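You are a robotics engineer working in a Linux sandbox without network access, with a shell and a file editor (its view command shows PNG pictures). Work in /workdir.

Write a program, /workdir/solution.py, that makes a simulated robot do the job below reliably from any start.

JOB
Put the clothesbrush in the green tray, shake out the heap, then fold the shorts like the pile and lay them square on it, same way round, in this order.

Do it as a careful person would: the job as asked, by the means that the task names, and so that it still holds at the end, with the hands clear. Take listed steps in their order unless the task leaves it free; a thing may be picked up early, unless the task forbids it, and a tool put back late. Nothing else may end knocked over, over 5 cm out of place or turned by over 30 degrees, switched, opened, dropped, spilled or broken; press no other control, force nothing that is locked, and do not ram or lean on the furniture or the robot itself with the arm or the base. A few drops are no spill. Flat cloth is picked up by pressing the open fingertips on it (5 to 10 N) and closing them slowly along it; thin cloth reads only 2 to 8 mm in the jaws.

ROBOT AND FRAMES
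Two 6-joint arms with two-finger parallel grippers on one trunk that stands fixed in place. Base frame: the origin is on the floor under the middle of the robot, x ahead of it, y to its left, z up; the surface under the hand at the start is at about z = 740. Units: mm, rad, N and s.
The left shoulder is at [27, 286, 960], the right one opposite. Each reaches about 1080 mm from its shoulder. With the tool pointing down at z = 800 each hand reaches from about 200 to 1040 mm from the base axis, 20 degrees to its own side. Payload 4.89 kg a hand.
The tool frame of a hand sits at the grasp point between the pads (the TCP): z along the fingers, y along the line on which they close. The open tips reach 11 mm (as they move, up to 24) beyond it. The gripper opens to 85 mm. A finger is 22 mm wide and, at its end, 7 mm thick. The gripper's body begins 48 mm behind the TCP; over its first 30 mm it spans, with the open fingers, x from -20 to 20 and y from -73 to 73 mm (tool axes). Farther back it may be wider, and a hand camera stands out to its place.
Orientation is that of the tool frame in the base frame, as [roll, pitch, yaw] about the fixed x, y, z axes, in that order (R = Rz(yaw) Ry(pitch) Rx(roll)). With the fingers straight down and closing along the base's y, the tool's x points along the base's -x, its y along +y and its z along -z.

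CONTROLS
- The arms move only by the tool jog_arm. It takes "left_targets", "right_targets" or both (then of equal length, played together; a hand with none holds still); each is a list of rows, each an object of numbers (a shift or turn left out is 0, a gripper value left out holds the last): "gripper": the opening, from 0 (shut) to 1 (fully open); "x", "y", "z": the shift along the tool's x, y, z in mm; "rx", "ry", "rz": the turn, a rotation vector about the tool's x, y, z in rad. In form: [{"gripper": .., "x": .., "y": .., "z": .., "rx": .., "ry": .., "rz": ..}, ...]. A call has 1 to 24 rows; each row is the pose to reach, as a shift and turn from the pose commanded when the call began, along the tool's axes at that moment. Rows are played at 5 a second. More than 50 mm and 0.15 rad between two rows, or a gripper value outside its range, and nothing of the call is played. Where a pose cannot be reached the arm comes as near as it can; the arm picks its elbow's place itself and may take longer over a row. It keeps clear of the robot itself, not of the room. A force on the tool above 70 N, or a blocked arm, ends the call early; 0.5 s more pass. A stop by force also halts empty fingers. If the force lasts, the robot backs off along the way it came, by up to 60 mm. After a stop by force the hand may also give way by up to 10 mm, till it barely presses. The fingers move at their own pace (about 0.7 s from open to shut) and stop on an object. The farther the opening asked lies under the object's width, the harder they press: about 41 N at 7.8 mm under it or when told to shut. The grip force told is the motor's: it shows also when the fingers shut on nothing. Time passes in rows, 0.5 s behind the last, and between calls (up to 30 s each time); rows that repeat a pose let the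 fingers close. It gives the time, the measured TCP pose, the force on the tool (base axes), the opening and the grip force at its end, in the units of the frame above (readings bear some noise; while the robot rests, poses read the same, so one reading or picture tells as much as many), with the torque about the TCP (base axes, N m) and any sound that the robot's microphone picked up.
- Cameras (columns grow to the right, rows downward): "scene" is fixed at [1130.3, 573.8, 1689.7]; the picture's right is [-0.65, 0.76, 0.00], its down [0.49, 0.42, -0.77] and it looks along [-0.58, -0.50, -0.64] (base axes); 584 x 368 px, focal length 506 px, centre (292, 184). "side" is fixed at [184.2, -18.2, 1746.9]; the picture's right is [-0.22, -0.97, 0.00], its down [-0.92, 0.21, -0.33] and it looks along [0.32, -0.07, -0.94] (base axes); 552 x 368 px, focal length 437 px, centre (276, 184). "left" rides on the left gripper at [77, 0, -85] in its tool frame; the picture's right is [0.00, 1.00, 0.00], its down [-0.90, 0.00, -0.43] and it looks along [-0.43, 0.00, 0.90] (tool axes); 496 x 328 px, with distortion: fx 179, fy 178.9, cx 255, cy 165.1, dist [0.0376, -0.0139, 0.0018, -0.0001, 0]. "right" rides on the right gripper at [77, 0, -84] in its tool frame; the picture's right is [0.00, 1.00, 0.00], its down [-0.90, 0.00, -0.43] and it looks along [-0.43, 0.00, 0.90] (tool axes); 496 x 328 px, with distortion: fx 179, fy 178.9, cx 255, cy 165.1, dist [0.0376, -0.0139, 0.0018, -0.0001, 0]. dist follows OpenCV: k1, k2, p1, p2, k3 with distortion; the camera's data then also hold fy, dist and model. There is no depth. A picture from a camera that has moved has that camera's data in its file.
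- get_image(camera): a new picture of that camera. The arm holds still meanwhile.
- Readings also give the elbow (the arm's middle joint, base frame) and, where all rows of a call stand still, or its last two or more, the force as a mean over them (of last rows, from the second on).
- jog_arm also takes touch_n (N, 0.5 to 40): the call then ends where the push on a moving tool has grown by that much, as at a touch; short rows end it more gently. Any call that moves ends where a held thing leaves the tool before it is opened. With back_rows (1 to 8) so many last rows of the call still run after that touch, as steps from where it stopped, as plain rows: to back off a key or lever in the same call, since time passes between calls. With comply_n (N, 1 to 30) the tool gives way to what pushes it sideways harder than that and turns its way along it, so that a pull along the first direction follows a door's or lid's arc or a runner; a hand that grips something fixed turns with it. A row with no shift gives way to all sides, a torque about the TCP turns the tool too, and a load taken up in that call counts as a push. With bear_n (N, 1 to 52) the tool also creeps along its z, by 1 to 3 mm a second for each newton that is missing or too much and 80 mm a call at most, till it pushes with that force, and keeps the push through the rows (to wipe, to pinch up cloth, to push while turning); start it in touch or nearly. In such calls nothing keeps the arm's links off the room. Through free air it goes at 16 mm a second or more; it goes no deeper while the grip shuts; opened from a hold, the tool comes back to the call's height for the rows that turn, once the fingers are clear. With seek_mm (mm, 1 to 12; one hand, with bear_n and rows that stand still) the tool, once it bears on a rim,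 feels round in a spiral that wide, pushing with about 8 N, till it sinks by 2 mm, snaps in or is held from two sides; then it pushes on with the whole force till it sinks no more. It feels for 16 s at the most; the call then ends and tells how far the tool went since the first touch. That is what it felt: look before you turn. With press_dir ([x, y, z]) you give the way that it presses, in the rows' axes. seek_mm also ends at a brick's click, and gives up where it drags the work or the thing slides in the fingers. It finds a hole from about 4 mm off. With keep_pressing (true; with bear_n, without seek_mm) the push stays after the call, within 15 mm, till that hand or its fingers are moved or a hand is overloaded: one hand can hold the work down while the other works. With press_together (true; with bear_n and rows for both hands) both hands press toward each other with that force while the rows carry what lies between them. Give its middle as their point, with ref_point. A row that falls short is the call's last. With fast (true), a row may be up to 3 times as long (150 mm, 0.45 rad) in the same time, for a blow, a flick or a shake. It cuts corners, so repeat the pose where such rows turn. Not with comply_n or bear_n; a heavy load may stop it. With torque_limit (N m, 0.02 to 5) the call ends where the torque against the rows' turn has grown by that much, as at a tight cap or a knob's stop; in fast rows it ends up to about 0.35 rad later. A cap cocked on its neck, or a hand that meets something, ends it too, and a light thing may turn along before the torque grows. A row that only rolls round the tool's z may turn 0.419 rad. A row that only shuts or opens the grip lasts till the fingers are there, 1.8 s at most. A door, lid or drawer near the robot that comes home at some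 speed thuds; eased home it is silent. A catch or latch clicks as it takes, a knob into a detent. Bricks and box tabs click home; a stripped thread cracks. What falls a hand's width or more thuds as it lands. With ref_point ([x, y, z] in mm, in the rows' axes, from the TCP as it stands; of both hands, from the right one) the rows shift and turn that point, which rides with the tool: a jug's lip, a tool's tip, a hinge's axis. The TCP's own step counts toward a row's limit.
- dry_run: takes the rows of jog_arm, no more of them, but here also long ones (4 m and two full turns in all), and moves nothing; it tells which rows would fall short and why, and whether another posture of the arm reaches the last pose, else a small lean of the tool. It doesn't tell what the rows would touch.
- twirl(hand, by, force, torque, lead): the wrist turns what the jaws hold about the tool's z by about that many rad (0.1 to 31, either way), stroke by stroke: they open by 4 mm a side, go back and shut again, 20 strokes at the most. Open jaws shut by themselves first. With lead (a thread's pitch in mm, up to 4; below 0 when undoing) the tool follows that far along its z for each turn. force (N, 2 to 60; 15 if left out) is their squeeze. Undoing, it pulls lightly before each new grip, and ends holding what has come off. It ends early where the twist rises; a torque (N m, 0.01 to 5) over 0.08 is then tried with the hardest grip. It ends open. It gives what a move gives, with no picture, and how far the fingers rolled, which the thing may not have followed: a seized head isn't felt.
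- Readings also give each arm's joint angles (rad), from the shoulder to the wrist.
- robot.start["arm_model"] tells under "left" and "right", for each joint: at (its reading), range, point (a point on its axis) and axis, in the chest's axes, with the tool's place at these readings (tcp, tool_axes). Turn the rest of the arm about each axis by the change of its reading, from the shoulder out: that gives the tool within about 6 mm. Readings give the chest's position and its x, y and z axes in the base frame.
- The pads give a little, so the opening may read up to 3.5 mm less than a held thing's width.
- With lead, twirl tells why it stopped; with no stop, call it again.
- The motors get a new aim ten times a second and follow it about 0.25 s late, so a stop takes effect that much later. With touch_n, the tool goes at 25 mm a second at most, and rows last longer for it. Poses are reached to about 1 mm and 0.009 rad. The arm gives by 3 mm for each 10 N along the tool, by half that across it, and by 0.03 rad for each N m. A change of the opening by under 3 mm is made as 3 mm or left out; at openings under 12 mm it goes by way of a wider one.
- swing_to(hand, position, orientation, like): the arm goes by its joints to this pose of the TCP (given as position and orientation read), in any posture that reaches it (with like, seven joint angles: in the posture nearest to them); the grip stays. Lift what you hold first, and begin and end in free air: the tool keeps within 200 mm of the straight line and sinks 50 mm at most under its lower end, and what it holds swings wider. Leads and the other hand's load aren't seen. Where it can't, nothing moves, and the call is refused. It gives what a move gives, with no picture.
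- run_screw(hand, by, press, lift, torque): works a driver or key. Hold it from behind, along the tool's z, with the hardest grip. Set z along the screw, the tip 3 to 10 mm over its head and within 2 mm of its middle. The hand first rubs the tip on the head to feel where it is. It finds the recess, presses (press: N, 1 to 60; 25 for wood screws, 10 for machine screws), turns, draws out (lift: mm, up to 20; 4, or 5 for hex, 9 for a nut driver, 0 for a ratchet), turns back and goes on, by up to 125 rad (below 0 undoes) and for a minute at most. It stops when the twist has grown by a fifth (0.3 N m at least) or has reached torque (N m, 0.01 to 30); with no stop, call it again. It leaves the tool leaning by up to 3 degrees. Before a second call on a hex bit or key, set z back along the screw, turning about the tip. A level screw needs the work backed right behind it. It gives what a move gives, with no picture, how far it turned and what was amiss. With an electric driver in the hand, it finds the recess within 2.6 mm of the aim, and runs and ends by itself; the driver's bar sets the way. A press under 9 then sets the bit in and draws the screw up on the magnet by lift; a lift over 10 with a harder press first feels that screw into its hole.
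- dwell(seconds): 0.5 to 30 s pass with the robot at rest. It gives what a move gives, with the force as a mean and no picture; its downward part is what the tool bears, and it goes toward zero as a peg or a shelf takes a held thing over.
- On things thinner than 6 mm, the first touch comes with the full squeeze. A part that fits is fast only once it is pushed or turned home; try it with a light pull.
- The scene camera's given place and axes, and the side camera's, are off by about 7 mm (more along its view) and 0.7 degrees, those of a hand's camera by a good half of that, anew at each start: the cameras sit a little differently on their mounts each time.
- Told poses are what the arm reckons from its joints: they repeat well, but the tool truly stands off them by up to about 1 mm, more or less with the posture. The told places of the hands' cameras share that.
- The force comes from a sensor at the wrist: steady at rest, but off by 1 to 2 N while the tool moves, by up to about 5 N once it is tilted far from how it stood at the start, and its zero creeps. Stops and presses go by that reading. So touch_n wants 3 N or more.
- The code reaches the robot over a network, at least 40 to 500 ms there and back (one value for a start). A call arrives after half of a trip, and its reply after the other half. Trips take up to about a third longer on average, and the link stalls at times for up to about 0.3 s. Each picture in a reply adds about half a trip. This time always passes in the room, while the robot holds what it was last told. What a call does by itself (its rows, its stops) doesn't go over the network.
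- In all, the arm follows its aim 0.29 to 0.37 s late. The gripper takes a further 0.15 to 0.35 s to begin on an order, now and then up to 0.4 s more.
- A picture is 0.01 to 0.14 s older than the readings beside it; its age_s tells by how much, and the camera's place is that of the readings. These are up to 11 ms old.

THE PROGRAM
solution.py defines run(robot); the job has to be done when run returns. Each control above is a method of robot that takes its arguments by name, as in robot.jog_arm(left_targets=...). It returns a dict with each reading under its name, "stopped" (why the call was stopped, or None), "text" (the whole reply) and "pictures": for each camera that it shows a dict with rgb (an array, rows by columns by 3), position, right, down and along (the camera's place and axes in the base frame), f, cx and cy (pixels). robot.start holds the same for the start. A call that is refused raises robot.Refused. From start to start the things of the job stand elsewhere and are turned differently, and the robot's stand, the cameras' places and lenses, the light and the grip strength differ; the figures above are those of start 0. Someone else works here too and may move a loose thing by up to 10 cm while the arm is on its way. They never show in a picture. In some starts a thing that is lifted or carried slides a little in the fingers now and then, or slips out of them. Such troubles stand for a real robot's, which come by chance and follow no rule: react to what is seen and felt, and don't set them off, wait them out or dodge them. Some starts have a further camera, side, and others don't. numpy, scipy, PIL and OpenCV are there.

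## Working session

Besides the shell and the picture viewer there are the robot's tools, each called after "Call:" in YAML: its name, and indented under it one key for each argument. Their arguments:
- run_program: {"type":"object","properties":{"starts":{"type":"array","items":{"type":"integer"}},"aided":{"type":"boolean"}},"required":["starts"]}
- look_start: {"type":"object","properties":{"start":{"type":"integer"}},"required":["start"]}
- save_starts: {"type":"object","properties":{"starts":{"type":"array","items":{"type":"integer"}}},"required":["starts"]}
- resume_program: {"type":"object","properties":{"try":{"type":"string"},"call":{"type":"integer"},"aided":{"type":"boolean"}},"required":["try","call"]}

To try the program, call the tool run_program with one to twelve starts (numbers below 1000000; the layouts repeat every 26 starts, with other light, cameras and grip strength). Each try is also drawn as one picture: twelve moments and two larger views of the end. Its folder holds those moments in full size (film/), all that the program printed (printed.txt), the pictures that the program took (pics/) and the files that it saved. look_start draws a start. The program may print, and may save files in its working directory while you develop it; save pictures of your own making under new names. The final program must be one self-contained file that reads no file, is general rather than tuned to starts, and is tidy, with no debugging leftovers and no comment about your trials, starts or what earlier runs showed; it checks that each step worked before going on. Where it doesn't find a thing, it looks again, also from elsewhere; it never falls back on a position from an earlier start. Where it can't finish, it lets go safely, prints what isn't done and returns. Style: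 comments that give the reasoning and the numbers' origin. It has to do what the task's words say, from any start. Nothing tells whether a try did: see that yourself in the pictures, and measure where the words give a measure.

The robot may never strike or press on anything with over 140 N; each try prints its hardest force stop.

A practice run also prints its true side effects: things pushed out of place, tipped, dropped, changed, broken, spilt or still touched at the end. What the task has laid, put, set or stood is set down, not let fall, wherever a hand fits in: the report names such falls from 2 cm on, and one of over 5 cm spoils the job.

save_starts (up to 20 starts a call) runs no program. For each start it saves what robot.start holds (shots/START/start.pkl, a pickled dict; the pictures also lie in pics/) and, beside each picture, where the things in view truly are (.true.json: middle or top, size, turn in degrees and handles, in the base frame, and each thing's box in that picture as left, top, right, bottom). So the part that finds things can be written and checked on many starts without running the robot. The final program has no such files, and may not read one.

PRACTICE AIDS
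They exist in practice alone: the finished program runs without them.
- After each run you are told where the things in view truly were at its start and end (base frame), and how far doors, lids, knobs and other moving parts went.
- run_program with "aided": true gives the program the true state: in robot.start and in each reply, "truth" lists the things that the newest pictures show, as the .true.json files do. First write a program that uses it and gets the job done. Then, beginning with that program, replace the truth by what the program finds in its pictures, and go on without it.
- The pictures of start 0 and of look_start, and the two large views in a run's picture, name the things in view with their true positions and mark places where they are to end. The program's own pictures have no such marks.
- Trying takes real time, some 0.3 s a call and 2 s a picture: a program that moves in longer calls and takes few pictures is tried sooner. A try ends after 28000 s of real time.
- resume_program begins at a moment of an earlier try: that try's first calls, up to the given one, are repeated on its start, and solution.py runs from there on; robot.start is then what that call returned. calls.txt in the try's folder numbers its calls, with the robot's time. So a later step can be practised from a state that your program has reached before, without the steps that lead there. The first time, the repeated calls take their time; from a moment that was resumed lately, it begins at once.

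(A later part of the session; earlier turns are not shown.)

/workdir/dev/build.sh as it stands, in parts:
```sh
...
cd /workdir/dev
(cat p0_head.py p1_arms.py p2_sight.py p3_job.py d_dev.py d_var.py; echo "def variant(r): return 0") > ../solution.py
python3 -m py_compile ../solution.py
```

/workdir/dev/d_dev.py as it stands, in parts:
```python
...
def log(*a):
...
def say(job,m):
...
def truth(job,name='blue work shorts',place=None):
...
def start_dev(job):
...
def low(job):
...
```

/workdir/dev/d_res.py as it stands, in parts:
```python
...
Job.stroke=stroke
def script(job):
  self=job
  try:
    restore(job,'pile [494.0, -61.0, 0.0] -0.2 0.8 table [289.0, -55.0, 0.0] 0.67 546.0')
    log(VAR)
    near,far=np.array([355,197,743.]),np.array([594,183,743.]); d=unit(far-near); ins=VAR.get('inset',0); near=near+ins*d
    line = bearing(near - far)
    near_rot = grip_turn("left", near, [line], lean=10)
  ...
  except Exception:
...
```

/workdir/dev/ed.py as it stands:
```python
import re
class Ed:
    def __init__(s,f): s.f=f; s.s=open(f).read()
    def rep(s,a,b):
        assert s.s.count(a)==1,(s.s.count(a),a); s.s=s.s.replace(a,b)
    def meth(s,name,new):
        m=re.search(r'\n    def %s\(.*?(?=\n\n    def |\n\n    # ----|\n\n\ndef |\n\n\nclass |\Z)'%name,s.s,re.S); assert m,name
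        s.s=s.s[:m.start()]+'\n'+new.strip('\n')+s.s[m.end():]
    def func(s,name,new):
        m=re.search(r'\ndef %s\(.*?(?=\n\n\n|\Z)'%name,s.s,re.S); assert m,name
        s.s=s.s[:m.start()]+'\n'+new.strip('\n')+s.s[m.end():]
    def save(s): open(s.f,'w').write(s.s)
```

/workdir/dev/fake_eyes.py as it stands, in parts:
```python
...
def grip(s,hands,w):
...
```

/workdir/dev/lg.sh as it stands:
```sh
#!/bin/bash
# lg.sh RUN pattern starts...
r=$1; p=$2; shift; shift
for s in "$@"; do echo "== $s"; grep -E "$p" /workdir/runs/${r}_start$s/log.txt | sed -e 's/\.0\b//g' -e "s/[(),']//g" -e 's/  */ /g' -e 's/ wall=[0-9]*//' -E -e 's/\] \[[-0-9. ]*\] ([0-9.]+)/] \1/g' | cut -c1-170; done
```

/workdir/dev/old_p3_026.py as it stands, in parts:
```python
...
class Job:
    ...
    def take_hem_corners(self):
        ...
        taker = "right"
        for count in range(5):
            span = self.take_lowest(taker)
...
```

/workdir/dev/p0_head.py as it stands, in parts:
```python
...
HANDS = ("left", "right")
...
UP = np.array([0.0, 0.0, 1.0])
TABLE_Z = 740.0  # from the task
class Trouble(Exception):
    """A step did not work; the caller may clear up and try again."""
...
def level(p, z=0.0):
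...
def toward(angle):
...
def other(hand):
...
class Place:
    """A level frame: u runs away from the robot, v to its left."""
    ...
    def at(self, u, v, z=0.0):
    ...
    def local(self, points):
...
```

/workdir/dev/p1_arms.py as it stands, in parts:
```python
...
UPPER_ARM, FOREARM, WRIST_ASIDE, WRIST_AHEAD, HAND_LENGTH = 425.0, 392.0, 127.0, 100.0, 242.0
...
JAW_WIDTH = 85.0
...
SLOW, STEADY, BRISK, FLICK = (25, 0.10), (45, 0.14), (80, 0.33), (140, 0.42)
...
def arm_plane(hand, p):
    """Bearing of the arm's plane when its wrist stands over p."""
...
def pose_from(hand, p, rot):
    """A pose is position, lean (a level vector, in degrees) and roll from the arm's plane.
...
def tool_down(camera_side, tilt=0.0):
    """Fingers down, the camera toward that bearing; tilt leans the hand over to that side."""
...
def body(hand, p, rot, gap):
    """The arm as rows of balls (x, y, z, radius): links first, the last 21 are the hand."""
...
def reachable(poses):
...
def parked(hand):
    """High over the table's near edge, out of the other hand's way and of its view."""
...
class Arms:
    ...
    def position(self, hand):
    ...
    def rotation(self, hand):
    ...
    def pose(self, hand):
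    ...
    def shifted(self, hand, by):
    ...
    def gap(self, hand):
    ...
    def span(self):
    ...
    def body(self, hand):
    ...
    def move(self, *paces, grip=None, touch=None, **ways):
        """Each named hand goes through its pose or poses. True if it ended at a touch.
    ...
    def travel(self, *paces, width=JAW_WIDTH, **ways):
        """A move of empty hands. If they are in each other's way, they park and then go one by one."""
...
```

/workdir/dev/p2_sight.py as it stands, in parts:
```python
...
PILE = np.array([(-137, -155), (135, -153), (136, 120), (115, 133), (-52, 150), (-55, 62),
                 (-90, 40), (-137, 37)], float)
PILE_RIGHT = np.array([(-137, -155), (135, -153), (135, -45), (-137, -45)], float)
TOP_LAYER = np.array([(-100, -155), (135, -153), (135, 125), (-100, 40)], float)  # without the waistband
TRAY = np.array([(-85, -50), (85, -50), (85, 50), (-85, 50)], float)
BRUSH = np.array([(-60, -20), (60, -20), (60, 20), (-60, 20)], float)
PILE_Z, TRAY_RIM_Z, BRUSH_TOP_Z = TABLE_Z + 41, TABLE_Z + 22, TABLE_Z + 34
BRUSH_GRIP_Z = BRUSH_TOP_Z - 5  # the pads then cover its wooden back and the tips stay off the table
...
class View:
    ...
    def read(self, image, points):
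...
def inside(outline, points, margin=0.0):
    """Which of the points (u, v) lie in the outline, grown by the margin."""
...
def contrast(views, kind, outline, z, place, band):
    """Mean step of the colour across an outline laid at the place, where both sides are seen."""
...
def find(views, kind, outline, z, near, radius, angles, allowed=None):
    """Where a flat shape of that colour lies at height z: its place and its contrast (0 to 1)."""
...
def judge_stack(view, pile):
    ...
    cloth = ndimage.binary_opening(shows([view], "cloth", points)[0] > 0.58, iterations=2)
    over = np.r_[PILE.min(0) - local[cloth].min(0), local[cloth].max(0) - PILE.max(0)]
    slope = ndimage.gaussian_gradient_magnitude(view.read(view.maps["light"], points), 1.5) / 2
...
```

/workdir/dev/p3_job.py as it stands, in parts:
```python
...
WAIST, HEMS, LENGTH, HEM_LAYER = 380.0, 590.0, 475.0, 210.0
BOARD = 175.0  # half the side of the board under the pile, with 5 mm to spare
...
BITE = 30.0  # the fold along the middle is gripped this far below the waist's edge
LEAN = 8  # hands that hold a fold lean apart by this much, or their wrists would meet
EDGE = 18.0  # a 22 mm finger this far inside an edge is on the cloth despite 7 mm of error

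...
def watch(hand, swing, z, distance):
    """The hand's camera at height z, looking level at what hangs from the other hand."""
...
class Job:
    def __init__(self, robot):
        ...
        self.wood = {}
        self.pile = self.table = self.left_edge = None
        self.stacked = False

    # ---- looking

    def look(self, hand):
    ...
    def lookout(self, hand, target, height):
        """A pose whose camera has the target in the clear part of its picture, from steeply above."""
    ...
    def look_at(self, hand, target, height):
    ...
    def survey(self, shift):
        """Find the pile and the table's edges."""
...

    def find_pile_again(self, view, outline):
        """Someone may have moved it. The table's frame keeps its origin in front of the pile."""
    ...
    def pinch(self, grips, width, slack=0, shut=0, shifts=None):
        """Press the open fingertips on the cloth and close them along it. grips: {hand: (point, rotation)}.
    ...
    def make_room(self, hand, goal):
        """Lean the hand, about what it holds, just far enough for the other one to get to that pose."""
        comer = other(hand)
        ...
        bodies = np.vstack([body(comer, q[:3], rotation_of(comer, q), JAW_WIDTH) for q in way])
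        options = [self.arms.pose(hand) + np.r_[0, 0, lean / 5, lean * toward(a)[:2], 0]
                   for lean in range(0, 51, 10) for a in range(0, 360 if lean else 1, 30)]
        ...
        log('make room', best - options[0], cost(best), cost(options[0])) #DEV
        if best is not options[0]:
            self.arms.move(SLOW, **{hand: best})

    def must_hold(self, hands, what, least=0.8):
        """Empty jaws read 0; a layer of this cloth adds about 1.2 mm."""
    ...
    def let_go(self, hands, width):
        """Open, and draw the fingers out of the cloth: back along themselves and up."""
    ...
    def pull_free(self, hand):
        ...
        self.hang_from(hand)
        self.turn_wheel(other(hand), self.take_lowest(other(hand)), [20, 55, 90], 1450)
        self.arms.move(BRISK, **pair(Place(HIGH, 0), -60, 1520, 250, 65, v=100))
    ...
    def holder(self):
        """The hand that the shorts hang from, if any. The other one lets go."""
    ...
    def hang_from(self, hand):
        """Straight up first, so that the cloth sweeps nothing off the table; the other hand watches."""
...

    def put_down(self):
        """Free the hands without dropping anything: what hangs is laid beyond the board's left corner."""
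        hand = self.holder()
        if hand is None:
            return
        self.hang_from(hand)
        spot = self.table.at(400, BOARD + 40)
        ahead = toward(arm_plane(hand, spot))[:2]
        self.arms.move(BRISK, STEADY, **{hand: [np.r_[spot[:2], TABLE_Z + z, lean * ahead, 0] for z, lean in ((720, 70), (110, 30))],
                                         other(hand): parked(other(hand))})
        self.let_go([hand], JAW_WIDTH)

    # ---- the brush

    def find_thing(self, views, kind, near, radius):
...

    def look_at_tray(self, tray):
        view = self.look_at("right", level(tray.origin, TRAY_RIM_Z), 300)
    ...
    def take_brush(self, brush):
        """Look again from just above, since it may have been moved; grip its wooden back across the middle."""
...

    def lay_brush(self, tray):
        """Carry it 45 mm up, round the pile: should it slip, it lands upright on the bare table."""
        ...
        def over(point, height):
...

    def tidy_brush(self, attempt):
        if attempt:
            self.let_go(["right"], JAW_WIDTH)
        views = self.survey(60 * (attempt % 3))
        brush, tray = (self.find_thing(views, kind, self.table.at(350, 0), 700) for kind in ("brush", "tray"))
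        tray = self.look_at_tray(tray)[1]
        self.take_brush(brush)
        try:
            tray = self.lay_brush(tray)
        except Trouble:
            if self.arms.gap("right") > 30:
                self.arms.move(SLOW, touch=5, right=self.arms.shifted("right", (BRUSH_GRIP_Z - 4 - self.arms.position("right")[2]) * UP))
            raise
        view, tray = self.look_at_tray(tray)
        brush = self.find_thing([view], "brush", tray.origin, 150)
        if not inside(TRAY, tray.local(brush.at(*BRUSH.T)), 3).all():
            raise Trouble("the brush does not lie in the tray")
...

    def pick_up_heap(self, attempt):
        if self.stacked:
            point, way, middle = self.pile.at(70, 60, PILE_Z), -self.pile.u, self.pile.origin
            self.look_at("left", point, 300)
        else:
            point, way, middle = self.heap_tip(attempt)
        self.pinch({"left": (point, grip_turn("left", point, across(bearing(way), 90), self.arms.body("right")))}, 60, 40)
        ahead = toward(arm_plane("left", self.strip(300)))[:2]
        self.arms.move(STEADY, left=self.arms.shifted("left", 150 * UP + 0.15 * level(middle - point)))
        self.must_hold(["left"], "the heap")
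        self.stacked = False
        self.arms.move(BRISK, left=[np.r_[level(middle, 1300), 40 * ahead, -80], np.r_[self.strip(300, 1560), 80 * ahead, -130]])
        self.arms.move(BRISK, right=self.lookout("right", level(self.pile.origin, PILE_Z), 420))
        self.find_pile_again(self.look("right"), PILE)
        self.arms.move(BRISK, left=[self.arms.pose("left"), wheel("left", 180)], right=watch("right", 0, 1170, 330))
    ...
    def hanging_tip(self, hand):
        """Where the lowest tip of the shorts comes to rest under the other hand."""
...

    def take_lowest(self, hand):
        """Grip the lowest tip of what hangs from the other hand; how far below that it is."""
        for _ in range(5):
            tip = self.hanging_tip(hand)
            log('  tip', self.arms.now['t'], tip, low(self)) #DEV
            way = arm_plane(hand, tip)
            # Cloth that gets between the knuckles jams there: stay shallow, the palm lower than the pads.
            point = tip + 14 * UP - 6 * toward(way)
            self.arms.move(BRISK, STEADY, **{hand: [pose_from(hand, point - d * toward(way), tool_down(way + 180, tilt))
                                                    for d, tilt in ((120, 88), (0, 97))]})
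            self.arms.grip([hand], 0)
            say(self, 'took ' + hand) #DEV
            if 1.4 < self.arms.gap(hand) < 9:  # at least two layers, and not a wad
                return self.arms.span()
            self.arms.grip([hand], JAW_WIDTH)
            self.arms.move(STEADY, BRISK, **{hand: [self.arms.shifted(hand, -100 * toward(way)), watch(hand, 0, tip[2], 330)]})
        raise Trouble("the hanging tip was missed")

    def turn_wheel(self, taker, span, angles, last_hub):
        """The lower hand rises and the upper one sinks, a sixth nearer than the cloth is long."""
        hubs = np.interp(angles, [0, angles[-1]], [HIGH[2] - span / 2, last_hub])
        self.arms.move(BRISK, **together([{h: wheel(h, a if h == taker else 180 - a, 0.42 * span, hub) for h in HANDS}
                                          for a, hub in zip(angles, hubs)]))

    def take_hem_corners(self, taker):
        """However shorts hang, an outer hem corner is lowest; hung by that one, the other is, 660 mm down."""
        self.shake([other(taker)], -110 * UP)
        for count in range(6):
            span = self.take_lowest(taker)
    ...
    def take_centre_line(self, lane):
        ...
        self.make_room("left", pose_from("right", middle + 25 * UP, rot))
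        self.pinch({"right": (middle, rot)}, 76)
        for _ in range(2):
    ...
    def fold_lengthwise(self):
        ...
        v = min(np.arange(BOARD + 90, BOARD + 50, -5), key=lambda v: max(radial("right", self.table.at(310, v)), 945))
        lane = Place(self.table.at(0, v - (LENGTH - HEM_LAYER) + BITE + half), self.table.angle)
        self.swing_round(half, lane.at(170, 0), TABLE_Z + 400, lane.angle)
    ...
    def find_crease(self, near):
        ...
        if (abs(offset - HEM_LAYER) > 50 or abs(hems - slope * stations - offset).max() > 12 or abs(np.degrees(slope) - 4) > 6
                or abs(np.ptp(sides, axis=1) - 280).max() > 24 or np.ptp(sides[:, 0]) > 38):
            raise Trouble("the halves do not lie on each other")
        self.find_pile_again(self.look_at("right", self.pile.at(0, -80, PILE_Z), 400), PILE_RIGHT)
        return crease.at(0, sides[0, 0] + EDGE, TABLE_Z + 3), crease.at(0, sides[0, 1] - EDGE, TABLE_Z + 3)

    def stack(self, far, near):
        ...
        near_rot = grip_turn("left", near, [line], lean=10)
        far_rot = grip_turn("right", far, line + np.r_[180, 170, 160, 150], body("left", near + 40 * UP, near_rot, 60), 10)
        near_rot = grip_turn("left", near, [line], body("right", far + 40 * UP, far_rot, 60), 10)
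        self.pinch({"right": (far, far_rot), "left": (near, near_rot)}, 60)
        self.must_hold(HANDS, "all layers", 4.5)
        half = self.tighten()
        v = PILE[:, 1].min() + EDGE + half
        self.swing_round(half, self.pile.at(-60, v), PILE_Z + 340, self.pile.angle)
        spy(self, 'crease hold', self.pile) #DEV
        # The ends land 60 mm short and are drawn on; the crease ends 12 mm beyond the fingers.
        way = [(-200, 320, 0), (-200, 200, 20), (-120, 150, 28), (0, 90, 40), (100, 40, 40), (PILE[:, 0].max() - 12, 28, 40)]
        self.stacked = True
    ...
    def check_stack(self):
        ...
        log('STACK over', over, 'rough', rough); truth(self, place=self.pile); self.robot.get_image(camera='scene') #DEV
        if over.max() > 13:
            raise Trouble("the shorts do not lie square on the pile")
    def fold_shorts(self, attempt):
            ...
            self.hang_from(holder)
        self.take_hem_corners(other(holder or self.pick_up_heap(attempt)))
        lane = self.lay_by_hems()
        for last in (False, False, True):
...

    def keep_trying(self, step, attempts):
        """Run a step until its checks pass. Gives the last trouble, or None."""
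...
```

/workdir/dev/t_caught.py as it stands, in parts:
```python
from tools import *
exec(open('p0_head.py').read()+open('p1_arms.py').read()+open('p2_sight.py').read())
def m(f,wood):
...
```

View /workdir/v/a.png

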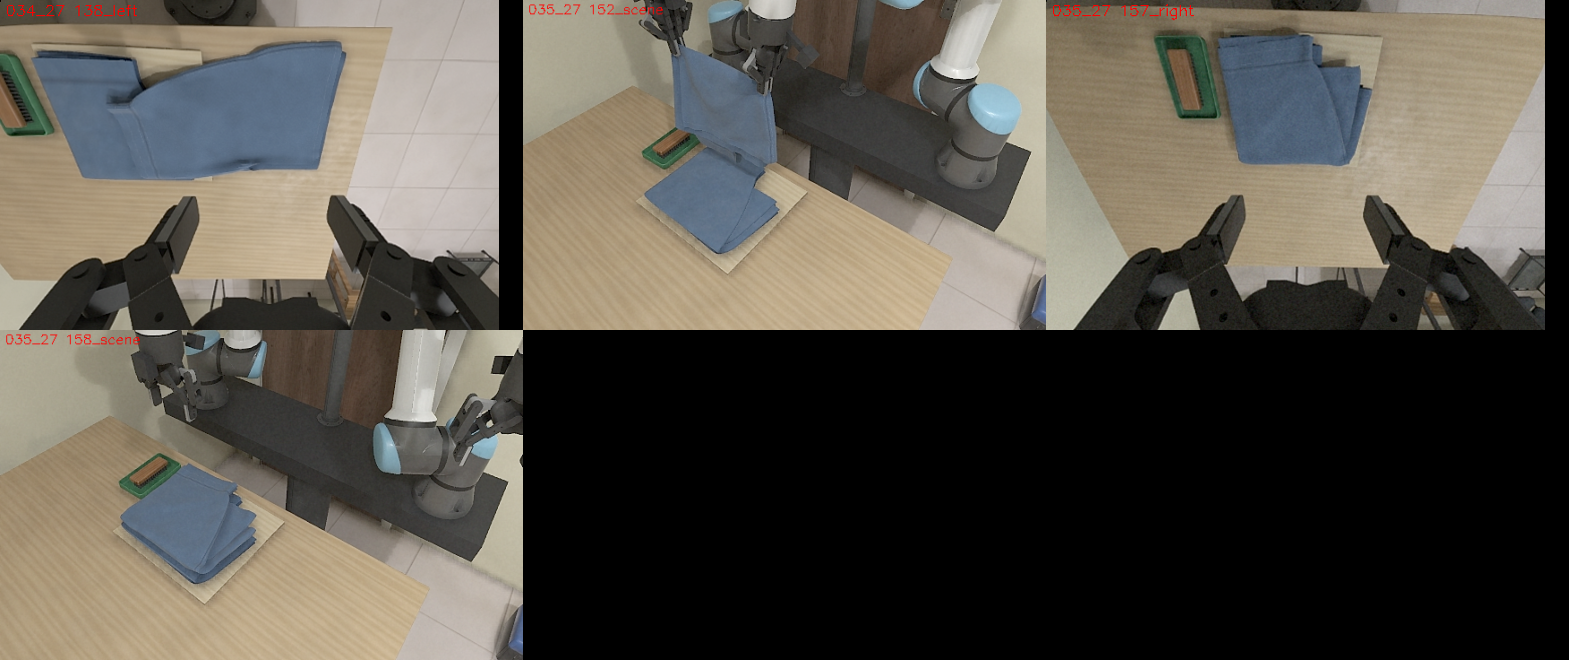

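```bash
cd /workdir/dev
./lg.sh 034 "hem hold|TRUE|^waist|span" 31 | tail -9;  ./lg.sh 034 "hem hold|TRUE|^waist|span| tip" 30 | tail -18; S=sn C=4 H=300 python3 pick.py 034 31,30,34 H
```

```text
 TRUE [[471 382 771] [461 391 745] [538 -19 782] [545 -36 792] [717 -98 783]] open 0.46 top 830
 TRUE folded blue shorts [590 -93 773] 94
span 458.84
span 534.94
span 683.89
hem hold 595 465 t=321 l [998 418 1238] 2 r [998 -152 1238] 2.3
 TRUE [[628 509 1217] [602 -68 1229] [736 53 842] [584 134 1087] [692 115 946]] open 0.22 top 1257
waist [124 476] [482 19] width 580.82 edge [25 28 25 22 65]
 TRUE [[58 505 750] [12 -43 776] [439 4 788] [217 139 785] [346 96 774]] open 0.48 top 811
 tip 149.1 [687 1 1117] true 1 [707 -5 1104]
span 530.82
 tip 176.5 [717 16 1114] true 3 [815 -55 1187]
span 532.71
 tip 202.7 [718 -20 1111] true 1 [716 -5 1101]
span 535.37
 tip 243.6 [778 -27 1099] true 3 [726 -119 1188]
span 549.1
 tip 270.8 [739 -5 1096] true 1 [732 9 1105]
span 550.97
 tip 298 [671 -56 1009] true 0 [660 -37 1001]
span 642.18
 tip 327.1 [668 -39 985] true 1 [689 -31 973]
span 664.08
hem hold 612 482 t=351 l [959 304 1241] 3.2 r [954 -267 1240] 3.2
 TRUE [[610 -70 1233] [628 537 1221] [701 165 955] [605 -53 1254] [639 39 1096]] open 0.26 top 1267
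waist [244 423] [345 155] width 285.38 edge [2 -10 -13 -21 2]
 TRUE [[37 -55 789] [59 539 752] [350 163 763] [32 -38 801] [199 41 784]] open 0.39 top 818
```

View /workdir/v/a.png

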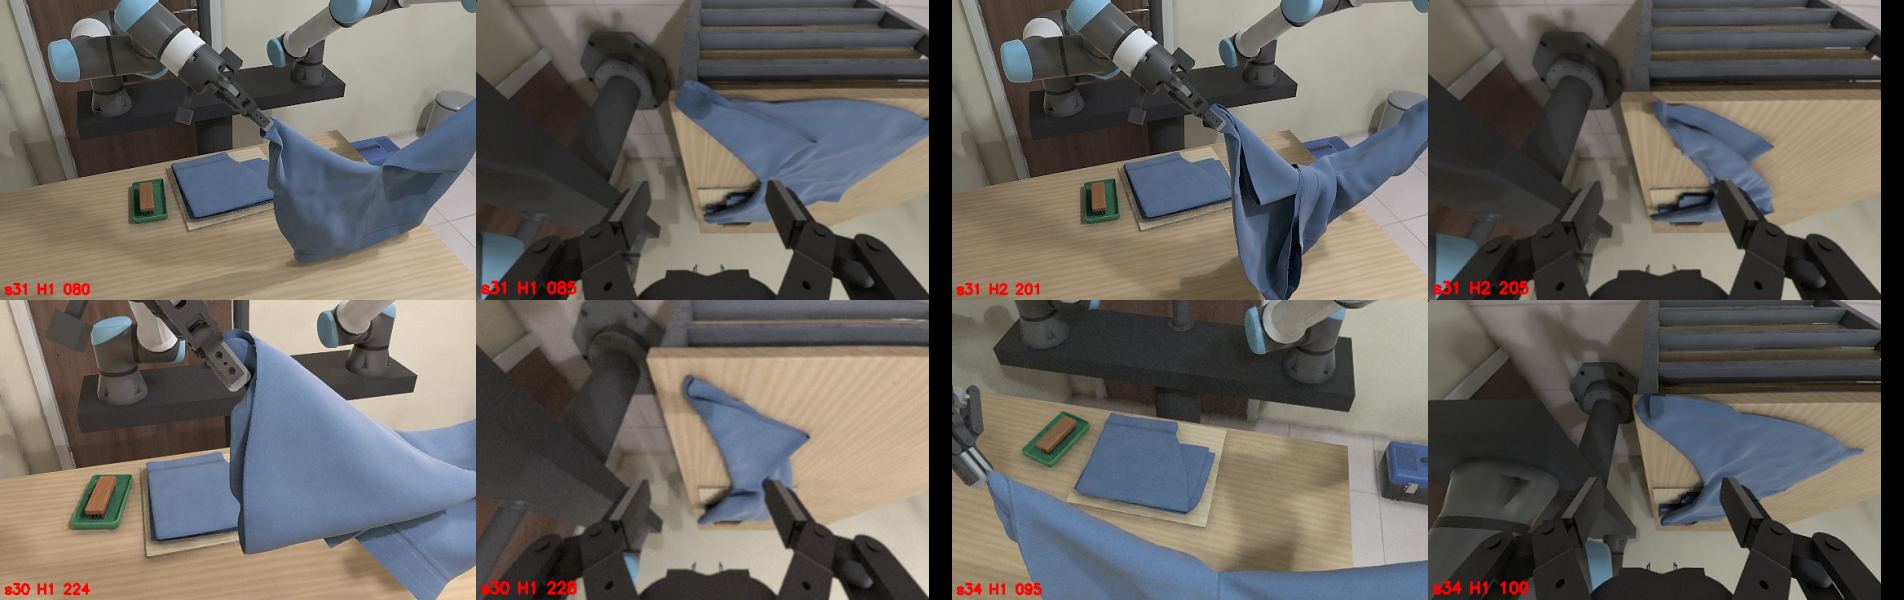

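```bash
cd /workdir/dev; python3 - <<'P'
from ed import *
e=Ed('p3_job.py')
e.meth('find_pile_again','''
    def find_pile_again(self, view, outline, doubt):
        """Someone may have moved it, by more than the doubt. The table's frame keeps its origin in front of it."""
        pile, score = find([view], "cloth", outline, PILE_Z - 3, self.pile.origin, 120, self.pile.angle + np.arange(-36, 37, 6))
        log('pile again', pile.origin, pile.angle, score); truth(self, 'folded blue shorts') #DEV
        if score > 0.45 and np.linalg.norm(pile.at(*outline.T) - self.pile.at(*outline.T), axis=1).max() > doubt:
            shift = self.table.local(pile.origin)[1]
            self.pile, self.table = pile, Place(self.table.at(0, shift), self.table.angle)
            self.left_edge -= shift
''')
e.rep('self.find_pile_again(self.look("right"), PILE)','self.find_pile_again(self.look("right"), PILE, 0)')
e.rep('400), PILE_RIGHT)','400), PILE_RIGHT, 20)')
e.rep('''        if best is not options[0]:
            self.arms.move(SLOW, **{hand: best})''','''        self.arms.move(SLOW, **{hand: best})''')
e.rep("np.r_[0, 0, lean / 5, lean * toward(a)[:2], 0]","np.r_[0, 0, 6 + lean / 5, lean * toward(a)[:2], 0]")
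e.rep('"""Lean the hand, about what it holds, just far enough for the other one to get to that pose."""','"""Take the fingertips off the table, and lean the hand just far enough for the other one to get to that pose."""')
e.meth('put_down','''
    def put_down(self):
        """Free the hands without dropping anything: what hangs is laid beyond the board's left corner."""
        hand = self.holder()
        if hand is None:
            return
        self.hang_from(hand)
        spot = self.table.at(400, BOARD + 60)
        ahead = toward(arm_plane(hand, spot))[:2]
        way = [np.r_[spot[:2], TABLE_Z + z, lean * ahead, 0] for z, lean in ((720, 70), (560, 60), (400, 50), (110, 30))]
        way = [pose for pose in way[:-1] if reachable({hand: pose})][:1] + way[-1:]
        self.arms.move(BRISK, STEADY, **{hand: way, other(hand): parked(other(hand))})
        self.let_go([hand], JAW_WIDTH)
''')
e.rep('''            point, way, middle = self.pile.at(70, 60, PILE_Z), -self.pile.u, self.pile.origin
''','''            point, way, middle = self.pile.at(-85, -35, PILE_Z), self.pile.u, self.pile.origin
''')
e.rep('''    def pick_up_heap(self, attempt):
''','''    def pick_up_heap(self, attempt):
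        """A narrow pinch takes the top layer alone, so that whatever lies folded falls open."""
''')
e.rep('self.arms.body("right")))}, 60, 40)','self.arms.body("right")))}, 40 + 14 * self.misses, 40)')
e.rep('''        self.must_hold(["left"], "the heap")
        self.stacked = False
''','''        self.misses = min(self.misses + 1, 3)
        self.must_hold(["left"], "the heap")
        self.stacked, self.misses = False, 0
''')
e.rep('''        self.stacked = False

    # ---- looking''','''        self.stacked = False  # whether the shorts lie on the pile
        self.misses = 0  # pinches in a row that did not pick them up

    # ---- looking''')
e.meth('take_lowest','''
    def take_lowest(self, hand):
        """Grip the lowest tip of what hangs from the other hand; how far below that it is."""
        deeper = 0
        for _ in range(4):
            tip = self.hanging_tip(hand)
            log('  tip', self.arms.now['t'], tip, low(self)) #DEV
            way = arm_plane(hand, tip)
            # Cloth that gets between the knuckles jams there: stay shallow, the palm lower than the pads.
            point = tip + (14 + deeper / 3) * UP + (deeper - 6) * toward(way)
            # The forearm's end hangs 165 mm under the wrist; it has to pass 20 mm over the pile.
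            steepest = 90 + np.degrees(np.arcsin(np.clip((point[2] - PILE_Z - 185) / HAND_LENGTH, -1, 1)))
            self.arms.move(BRISK, STEADY, **{hand: [pose_from(hand, point - d * toward(way), tool_down(way + 180, min(tilt, steepest)))
                                                    for d, tilt in ((120, 88), (0, 97))]})
            self.arms.grip([hand], 0)
            say(self, 'took ' + hand) #DEV
            if 1.4 < self.arms.gap(hand) < 9:  # at least two layers, and not a wad
                return self.arms.span()
            deeper += 10 * (self.arms.gap(hand) < 9)
            self.arms.grip([hand], JAW_WIDTH)
            self.arms.move(STEADY, BRISK, **{hand: [self.arms.shifted(hand, -100 * toward(way)), watch(hand, 0, tip[2], 330)]})
        raise Trouble("the hanging tip was missed")
''')
e.rep("for count in range(6):","for count in range(5):")
e.rep('''self.pinch({"right": (middle, rot)}, 76)''','''self.pinch({"right": (middle, rot)}, JAW_WIDTH)''')
e.rep("v - (LENGTH - HEM_LAYER) + BITE + half), self.table.angle)","v - (LENGTH - HEM_LAYER - 18) + BITE + half), self.table.angle)")
e.rep("or abs(np.ptp(sides, axis=1) - 280).max() > 24 or np.ptp(sides[:, 0]) > 38):","or abs(np.ptp(sides, axis=1) - 280).max() > 24 or np.ptp(sides[:, 0]) > 38 or np.ptp(sides) < 283):")
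e.rep("crease.at(0, sides[0, 1] - EDGE, TABLE_Z + 3)","crease.at(0, sides[0, 1] - EDGE - 12, TABLE_Z + 3)")
e.rep('''"left": (near, near_rot)}, 60)
        self.must_hold(HANDS, "all layers", 4.5)''','''"left": (near, near_rot)}, 80)
        self.must_hold(HANDS, "both halves", 3)''')
e.rep('body("left", near + 40 * UP, near_rot, 60)','body("left", near + 40 * UP, near_rot, 80)')
e.rep('body("right", far + 40 * UP, far_rot, 60)','body("right", far + 40 * UP, far_rot, 80)')
e.rep("v = PILE[:, 1].min() + EDGE + half","v = PILE_BOX[0, 1] + 7 + EDGE + half  # the waist end of the fold stands out by 7 mm")
e.rep("the crease ends 12 mm beyond the fingers","the crease ends 18 mm beyond the fingers")
e.rep("(PILE[:, 0].max() - 12, 28, 40)]","(PILE_BOX[1, 0] - 18, 28, 40)]")
e.rep("if over.max() > 13:","if over.max() > 11:  # 15 mm are allowed, and the picture is good to 4")
e.rep('''        self.take_hem_corners(other(holder or self.pick_up_heap(attempt)))
''','''        taker = other(holder or self.pick_up_heap(attempt))
        try:
            self.take_hem_corners(taker)
        except Slipped:
            raise
        except Trouble:  # it hangs doubled or in a wad, and would go on doing so
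            self.put_down()
            raise
''')
e.save()
e=Ed('p2_sight.py')
e.rep("PILE_RIGHT =","PILE_BOX = np.array([(-137, -155), (141, 161)], float)  # with the rounded edges that the outline cuts off\nPILE_RIGHT =")
e.rep("over = np.r_[PILE.min(0) - local[cloth].min(0), local[cloth].max(0) - PILE.max(0)]","over = np.r_[PILE_BOX[0] - local[cloth].min(0), local[cloth].max(0) - PILE_BOX[1]]")
e.save()
P
grep -n "half$" p3_job.py | head; ./lg.sh 034 "^half|pinched (left|right) t=(2[2-4]|3[2-6])" 33 41 44 34| cut -c1-150
```

```text
== 33
half [194 194 192 192 193 193 197 197 201 204 211] slope 4.38 crease -24.56 sides [[-5 266] [10 284] [19 287] [22 293]]
pinched right t=224 l [528 223 778] 60.1 r [765 213 770] 5.9
pinched left t=234 l [530 224 768] 6.9 r [765 213 770] 5.9
== 41
pinched left t=232 l [846 372 767] 7.5 r [852 18 772] 50.4
pinched right t=236 l [846 372 767] 7.5 r [853 42 767] 7.2
half [219 219 219 223 223 226 226 229 233 233 239] slope 5.56 crease 1.76 sides [[-10 262] [2 273] [6 282] [11 289]]
pinched right t=329 l [482 277 776] 60.5 r [719 256 770] 7.5
pinched left t=334 l [484 276 769] 10 r [719 256 770] 7.5
== 44
half [198 198 198 200 200 202 202 202 204 204 208] slope 2.7 crease -15.53 sides [[-5 260] [5 277] [3 286] [6 289]]
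pinched right t=242 l [449 32 776] 60.5 r [616 184 770] 7.1
pinched left t=247 l [449 31 769] 10.8 r [615 184 770] 7.1
== 34
pinched left t=222 l [768 430 768] 4.4 r [737 104 775] 50.4
pinched right t=226 l [768 429 768] 4.4 r [740 128 766] 4.4
half [202 205 205 205 205 205 208 211 214 220 226] slope 5.81 crease -15.58 sides [[4 277] [16 292] [19 295] [22 300]]
pinched right t=347 l [369 334 777] 60.5 r [606 309 770] 7.9
pinched left t=352 l [371 334 768] 5.9 r [606 310 770] 7.7
```

```bash
cd /workdir/dev; python3 - <<'P'
from ed import *
e=Ed('p3_job.py')
e.rep("self.pile = self.table = self.left_edge = None","self.pile = self.tray = self.table = self.left_edge = None")
e.meth('look_at_tray','''
    def look_at_tray(self):
        view = self.look_at("right", level(self.tray.origin, TRAY_RIM_Z), 300)
        self.tray = self.find_thing([view], "tray", self.tray.origin, 150)
        return view
''')
e.meth('lay_brush','''
    def lay_brush(self):
        """Carry it 45 mm up, round the pile: should it slip, it lands upright on the bare table."""
        tilt = np.degrees(np.arcsin(self.arms.rotation("right")[2, 0]))

        def over(point, height):
            poses = [pose_from("right", level(point, BRUSH_GRIP_Z + height), tool_down(self.tray.angle + a, -tilt))
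                     for a in (0, 180)]
            return min(poses, key=lambda pose: abs(pose[5]))

        here, there = self.table.local(self.arms.position("right")), self.table.local(self.tray.origin)
        corner = self.table.at(min(max(here[0], there[0]), 400), there[1])
        self.arms.move(STEADY, right=[self.arms.shifted("right", 45 * UP), over(corner, 45), over(self.tray.origin, 45)])
        if contrast([self.look("right")], "tray", TRAY, TRAY_RIM_Z, self.tray, 5) < 0.18:  # 0.3 to 0.5 where it is
            self.arms.move(STEADY, right=self.lookout("right", level(self.tray.origin, TRAY_RIM_Z), 260))
            self.tray = self.find_thing([self.look("right")], "tray", self.tray.origin, 150)
            self.arms.move(STEADY, right=over(self.tray.origin, 45))
        self.arms.move(SLOW, touch=5, right=over(self.tray.origin, -4))
        say(self, 'put') #DEV
        self.let_go(["right"], 58)

    def check_brush(self, _=0):
        brush = self.find_thing([self.look_at_tray()], "brush", self.tray.origin, 150)
        if not inside(TRAY, self.tray.local(brush.at(*BRUSH.T)), 3).all():
            raise Trouble("the brush does not lie in the tray")
''')
e.meth('tidy_brush','''
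    def tidy_brush(self, attempt):
        views = self.survey(60 * (attempt % 3))
        brush, self.tray = (self.find_thing(views, kind, self.table.at(350, 0), 700) for kind in ("brush", "tray"))
        self.look_at_tray()
        try:
            self.take_brush(brush)
            self.lay_brush()
        except Trouble:
            if 30 < self.arms.gap("right") < 48:
                down = (BRUSH_GRIP_Z - 4 - self.arms.position("right")[2]) * UP
                self.arms.move(SLOW, touch=5, right=self.arms.shifted("right", down))
            self.let_go(["right"], 58)
            raise
        self.check_brush()
''')
e.meth('keep_trying','''
    def park(self, _=0):
        self.arms.travel(BRISK, **{h: parked(h) for h in HANDS})

    def clear_away(self, _=0):
        self.put_down()
        self.park()
''')
e.func('run','''
def keep_trying(step, attempts):
    """Run a step until its checks pass. Gives the last trouble, or None."""
    for attempt in range(attempts):
        try:
            step(attempt)
            return None
        except Trouble as trouble:
            why = str(trouble)
            say(step.__self__, 'TROUBLE ' + why) #DEV
    return why


def run(robot):
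    job = Job(robot)
    start_dev(job) #DEV
    trouble = keep_trying(job.tidy_brush, 6)
    if trouble:
        keep_trying(job.park, 2)
        print(f"Not done: the brush is not in the tray ({trouble}); the shorts were not begun.")
        return
    trouble = keep_trying(job.fold_shorts, FOLDINGS)
    say(job, 'END %s' % trouble) #DEV
    if trouble:
        keep_trying(job.clear_away, 3)
        print(f"Not done: the shorts do not lie neatly folded on the pile ({trouble}).")
        return
    trouble = keep_trying(job.check_brush, 2)
    keep_trying(job.park, 2)
    print(f"Not done: the brush has left the tray ({trouble})." if trouble else "Done.")
''')
e.rep("EDGE = 18.0","FOLDINGS = 12  # cloth does not fall the same way twice, so a failed fold is worth starting over\nEDGE = 18.0")
e.save()
s=open('p3_job.py').read()
assert 'script(job)' not in s
P
cat > d_var.py <<'P'
FOLDINGS=3
def variants(k): return {}
_run=run
def run(robot):
    try: _run(robot)
    except Exception:
        import traceback
        log(traceback.format_exc())
P
cat > res.sh <<'P'
#!/bin/bash
cd /workdir/dev
(cat p0_head.py p1_arms.py p2_sight.py p3_job.py d_dev.py d_res.py; printf '\ndef run(robot):\n    job=Job(robot); start_dev(job); script(job)\n') > ../solution.py
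python3 -m py_compile ../solution.py
P
cat > final.sh <<'P'
#!/bin/bash
cd /workdir/dev
cat p0_head.py p1_arms.py p2_sight.py p3_job.py | grep -v '#DEV$' > ../solution.py
python3 -m py_compile ../solution.py; python3 -m pyflakes ../solution.py 2>/dev/null; wc -l ../solution.py
P
chmod +x *.sh; tail -40 p3_job.py; ./build.sh; python3 fake.py 18 7 15 8 0 2>&1 | cut -c1-200 | head -20
```

```text
        self.stack(*self.find_crease(self.fold_lengthwise()))
        self.check_stack()

    def park(self, _=0):
        self.arms.travel(BRISK, **{h: parked(h) for h in HANDS})

    def clear_away(self, _=0):
        self.put_down()
        self.park()


def keep_trying(step, attempts):
    """Run a step until its checks pass. Gives the last trouble, or None."""
    for attempt in range(attempts):
        try:
            step(attempt)
            return None
        except Trouble as trouble:
            why = str(trouble)
            say(step.__self__, 'TROUBLE ' + why) #DEV
    return why


def run(robot):
    job = Job(robot)
    start_dev(job) #DEV
    trouble = keep_trying(job.tidy_brush, 6)
    if trouble:
        keep_trying(job.park, 2)
        print(f"Not done: the brush is not in the tray ({trouble}); the shorts were not begun.")
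        return
    trouble = keep_trying(job.fold_shorts, FOLDINGS)
    say(job, 'END %s' % trouble) #DEV
    if trouble:
        keep_trying(job.clear_away, 3)
        print(f"Not done: the shorts do not lie neatly folded on the pile ({trouble}).")
        return
    trouble = keep_trying(job.check_brush, 2)
    keep_trying(job.park, 2)
    print(f"Not done: the brush has left the tray ({trouble})." if trouble else "Done.")Done.
18 t=194 room=22 [array([434.,  14., 764.]), array([666., 102., 893.])] [] 
Done.
7 t=194 room=41 [array([540., 276., 845.]), array([763., 188., 843.])] [] 
Done.
15 t=192 room=53 [array([489., 298., 845.]), array([712., 210., 844.])] [] 
Done.
8 t=194 room=53 [array([ 216.,  470., 1228.]), array([ 218.,  137., 1233.])] [] 
Done.
0 t=190 room=76 [array([ 725.,   -8., 1664.]), array([ 528.,   63., 1355.])] [] 
```

Call:
run_program:
  starts: [56,35,167,29,36,43,45,51]
  aided: true

```text
start 56: the program ran to its end; ended at 282 s after 138 calls; force stops 0; side effects: none; picture: runs/041_start56/film.png
truly, at the start (base frame, mm): clothesbrush middle [763.0, -146.0, 757.0], turned 81.0 degrees; brush tray top [510.0, -471.0, 744.0], turned 77.0 degrees; blue work shorts middle [600.0, 239.0, 742.0], its own corners (two of the hem, then the upper outer ends) [[805.0, 23.0, 742.0], [808.0, 33.0, 748.0], [354.0, 226.0, 751.0], [353.0, 222.0, 744.0]], the middle of its top edge [386.0, 391.0, 691.0], 50% lying open; folded blue shorts middle [549.0, -209.0, 773.0], turned 91.0 degrees; folded blue shorts middle [556.0, -207.0, 757.0], turned 89.0 degrees; plywood board middle [545.0, -215.0, 744.0], turned 90.0 degrees; green tray middle [510.0, -471.0, 751.0], turned 77.0 degrees
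truly, at the end (base frame, mm): clothesbrush middle [509.0, -473.0, 761.0], turned -12.0 degrees; brush tray top [510.0, -471.0, 744.0], turned 77.0 degrees; blue work shorts middle [559.0, -219.0, 790.0], its own corners (two of the hem, then the upper outer ends) [[478.0, -48.0, 772.0], [467.0, -41.0, 778.0], [414.0, -178.0, 790.0], [435.0, -171.0, 805.0]], the middle of its top edge [434.0, -364.0, 797.0], 31% lying open
Done.

start 35: the program ran to its end; ended at 334 s after 184 calls; force stops 0; side effects: none; picture: runs/041_start35/film.png
truly, at the start (base frame, mm): clothesbrush middle [863.0, 7.0, 757.0], turned 87.0 degrees; brush tray top [633.0, -327.0, 744.0], turned 115.0 degrees; blue work shorts middle [697.0, 399.0, 740.0], its own corners (two of the hem, then the upper outer ends) [[892.0, 174.0, 742.0], [897.0, 188.0, 748.0], [450.0, 397.0, 752.0], [449.0, 393.0, 745.0]], the middle of its top edge [490.0, 537.0, 666.0], 49% lying open; folded blue shorts middle [647.0, -42.0, 773.0], turned 91.0 degrees; folded blue shorts middle [655.0, -40.0, 757.0], turned 89.0 degrees; plywood board middle [643.0, -48.0, 744.0], turned 90.0 degrees; green tray middle [633.0, -327.0, 751.0], turned 115.0 degrees
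truly, at the end (base frame, mm): clothesbrush middle [632.0, -328.0, 761.0], turned 26.0 degrees; brush tray top [633.0, -327.0, 744.0], turned 115.0 degrees; blue work shorts middle [656.0, -55.0, 790.0], its own corners (two of the hem, then the upper outer ends) [[575.0, 115.0, 770.0], [573.0, 127.0, 777.0], [519.0, -12.0, 792.0], [533.0, -11.0, 810.0]], the middle of its top edge [523.0, -196.0, 788.0], 30% lying open
Done.

start 167: the program ran to its end; ended at 683 s after 312 calls; force stops 0; side effects: none; picture: runs/041_start167/film.png
truly, at the start (base frame, mm): clothesbrush middle [780.0, -10.0, 757.0], turned 115.0 degrees; brush tray top [517.0, -404.0, 744.0], turned 76.0 degrees; blue work shorts middle [594.0, 352.0, 743.0], its own corners (two of the hem, then the upper outer ends) [[866.0, 230.0, 742.0], [864.0, 240.0, 748.0], [371.0, 246.0, 751.0], [372.0, 242.0, 745.0]], the middle of its top edge [328.0, 436.0, 741.0], 50% lying open; folded blue shorts middle [545.0, -103.0, 773.0], turned 95.0 degrees; folded blue shorts middle [552.0, -104.0, 757.0], turned 92.0 degrees; plywood board middle [542.0, -108.0, 744.0], turned 94.0 degrees; green tray middle [517.0, -404.0, 751.0], turned 76.0 degrees
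truly, at the end (base frame, mm): clothesbrush middle [524.0, -409.0, 761.0], turned 166.0 degrees; brush tray top [517.0, -404.0, 744.0], turned 76.0 degrees; blue work shorts middle [559.0, 160.0, 765.0], its own corners (two of the hem, then the upper outer ends) [[369.0, -147.0, 771.0], [397.0, 409.0, 742.0], [587.0, 354.0, 760.0], [678.0, 129.0, 764.0]], the middle of its top edge [531.0, 229.0, 742.0], 38% lying open
Not done: the shorts do not lie neatly folded on the pile (the waist does not lie open).

start 29: the program ran to its end; ended at 245 s after 124 calls; force stops 0; side effects: none; picture: runs/041_start29/film.png
truly, at the start (base frame, mm): clothesbrush middle [713.0, -106.0, 757.0], turned 91.0 degrees; brush tray top [412.0, -363.0, 744.0], turned 81.0 degrees; blue work shorts middle [562.0, 247.0, 773.0], its own corners (two of the hem, then the upper outer ends) [[514.0, 226.0, 742.0], [627.0, 217.0, 741.0], [616.0, 212.0, 769.0], [571.0, 184.0, 742.0]], the middle of its top edge [655.0, 259.0, 788.0], 21% lying open; folded blue shorts middle [490.0, -93.0, 773.0], turned 88.0 degrees; folded blue shorts middle [499.0, -94.0, 757.0], turned 86.0 degrees; plywood board middle [486.0, -98.0, 744.0], turned 87.0 degrees; green tray middle [412.0, -363.0, 751.0], turned 81.0 degrees
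truly, at the end (base frame, mm): clothesbrush middle [415.0, -367.0, 761.0], turned -9.0 degrees; brush tray top [412.0, -363.0, 744.0], turned 81.0 degrees; blue work shorts middle [504.0, -114.0, 791.0], its own corners (two of the hem, then the upper outer ends) [[407.0, 35.0, 785.0], [446.0, 57.0, 784.0], [370.0, -76.0, 813.0], [367.0, -66.0, 792.0]], the middle of its top edge [356.0, -232.0, 784.0], 31% lying open; green tray middle [412.0, -363.0, 751.0], turned 81.0 degrees
Done.

start 36: the program ran to its end; ended at 716 s after 396 calls; force stops 0; side effects: clothes brush on the floor; picture: runs/041_start36/film.png
truly, at the start (base frame, mm): clothesbrush middle [855.0, -213.0, 757.0], turned 94.0 degrees; brush tray top [589.0, -462.0, 744.0], turned 78.0 degrees; blue work shorts middle [709.0, 161.0, 773.0], its own corners (two of the hem, then the upper outer ends) [[700.0, 109.0, 741.0], [817.0, 113.0, 741.0], [831.0, 222.0, 743.0], [682.0, 249.0, 743.0]], the middle of its top edge [787.0, 177.0, 741.0], 18% lying open; green tray middle [589.0, -462.0, 751.0], turned 78.0 degrees; folded blue shorts middle [641.0, -190.0, 773.0], turned 94.0 degrees; folded blue shorts middle [648.0, -191.0, 757.0], turned 91.0 degrees; plywood board middle [637.0, -196.0, 744.0], turned 93.0 degrees
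truly, at the end (base frame, mm): clothesbrush middle [499.0, 559.0, 17.0], turned -103.0 degrees; brush tray top [699.0, -206.0, 795.0], turned -3.0 degrees; blue work shorts middle [621.0, 45.0, 761.0], its own corners (two of the hem, then the upper outer ends) [[421.0, 77.0, 660.0], [514.0, 326.0, 756.0], [592.0, -125.0, 783.0], [627.0, -168.0, 797.0]], the middle of its top edge [779.0, -160.0, 801.0], 55% lying open
Not done: the shorts do not lie neatly folded on the pile (the halves do not lie on each other).

start 43: the program ran to its end; ended at 238 s after 120 calls; force stops 0; side effects: none; picture: runs/041_start43/film.png
truly, at the start (base frame, mm): clothesbrush middle [861.0, 15.0, 757.0], turned 68.0 degrees; brush tray top [629.0, -305.0, 744.0], turned 90.0 degrees; blue work shorts middle [712.0, 297.0, 773.0], its own corners (two of the hem, then the upper outer ends) [[664.0, 276.0, 742.0], [777.0, 267.0, 741.0], [766.0, 262.0, 769.0], [721.0, 234.0, 742.0]], the middle of its top edge [805.0, 309.0, 788.0], 21% lying open; folded blue shorts middle [626.0, -61.0, 773.0], turned 92.0 degrees; folded blue shorts middle [634.0, -59.0, 757.0], turned 90.0 degrees; plywood board middle [622.0, -66.0, 744.0], turned 91.0 degrees; green tray middle [629.0, -305.0, 751.0], turned 90.0 degrees
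truly, at the end (base frame, mm): clothesbrush middle [630.0, -310.0, 761.0], turned 0.0 degrees; brush tray top [629.0, -305.0, 744.0], turned 90.0 degrees; blue work shorts middle [641.0, -82.0, 791.0], its own corners (two of the hem, then the upper outer ends) [[541.0, 87.0, 792.0], [571.0, 80.0, 783.0], [514.0, -54.0, 814.0], [502.0, -42.0, 792.0]], the middle of its top edge [512.0, -211.0, 786.0], 30% lying open
Done.

start 45: the program ran to its end; ended at 243 s after 126 calls; force stops 0; side effects: none; picture: runs/041_start45/film.png
truly, at the start (base frame, mm): clothesbrush middle [699.0, -115.0, 757.0], turned 79.0 degrees; brush tray top [441.0, -450.0, 744.0], turned 84.0 degrees; blue work shorts middle [577.0, 209.0, 773.0], its own corners (two of the hem, then the upper outer ends) [[586.0, 261.0, 741.0], [470.0, 256.0, 741.0], [455.0, 148.0, 743.0], [604.0, 121.0, 743.0]], the middle of its top edge [499.0, 193.0, 741.0], 18% lying open; folded blue shorts middle [478.0, -150.0, 773.0], turned 90.0 degrees; folded blue shorts middle [486.0, -148.0, 757.0], turned 88.0 degrees; plywood board middle [474.0, -155.0, 744.0], turned 89.0 degrees; green tray middle [441.0, -450.0, 751.0], turned 84.0 degrees
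truly, at the end (base frame, mm): clothesbrush middle [440.0, -451.0, 761.0], turned -6.0 degrees; brush tray top [441.0, -450.0, 744.0], turned 84.0 degrees; blue work shorts middle [489.0, -152.0, 790.0], its own corners (two of the hem, then the upper outer ends) [[424.0, 9.0, 774.0], [399.0, 13.0, 790.0], [344.0, -105.0, 793.0], [359.0, -119.0, 816.0]], the middle of its top edge [346.0, -288.0, 792.0], 31% lying open; green tray middle [441.0, -450.0, 751.0], turned 84.0 degrees
Done.

start 51: the program ran to its end; ended at 280 s after 140 calls; force stops 1, the hardest at 70 N; side effects: none; picture: runs/041_start51/film.png
truly, at the start (base frame, mm): clothesbrush middle [716.0, 45.0, 757.0], turned 112.0 degrees; brush tray top [492.0, -338.0, 744.0], turned 101.0 degrees; blue work shorts middle [577.0, 309.0, 773.0], its own corners (two of the hem, then the upper outer ends) [[586.0, 361.0, 741.0], [470.0, 356.0, 741.0], [455.0, 248.0, 743.0], [604.0, 221.0, 743.0]], the middle of its top edge [499.0, 293.0, 741.0], 18% lying open; folded blue shorts middle [495.0, -15.0, 773.0], turned 95.0 degrees; folded blue shorts middle [502.0, -16.0, 757.0], turned 93.0 degrees; plywood board middle [492.0, -21.0, 744.0], turned 94.0 degrees; green tray middle [492.0, -338.0, 751.0], turned 101.0 degrees
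truly, at the end (base frame, mm): clothesbrush middle [491.0, -341.0, 761.0], turned 10.0 degrees; brush tray top [492.0, -338.0, 744.0], turned 101.0 degrees; blue work shorts middle [503.0, -32.0, 790.0], its own corners (two of the hem, then the upper outer ends) [[420.0, 123.0, 781.0], [394.0, 124.0, 799.0], [358.0, 7.0, 792.0], [364.0, -7.0, 812.0]], the middle of its top edge [369.0, -178.0, 793.0], 31% lying open
Done.
```

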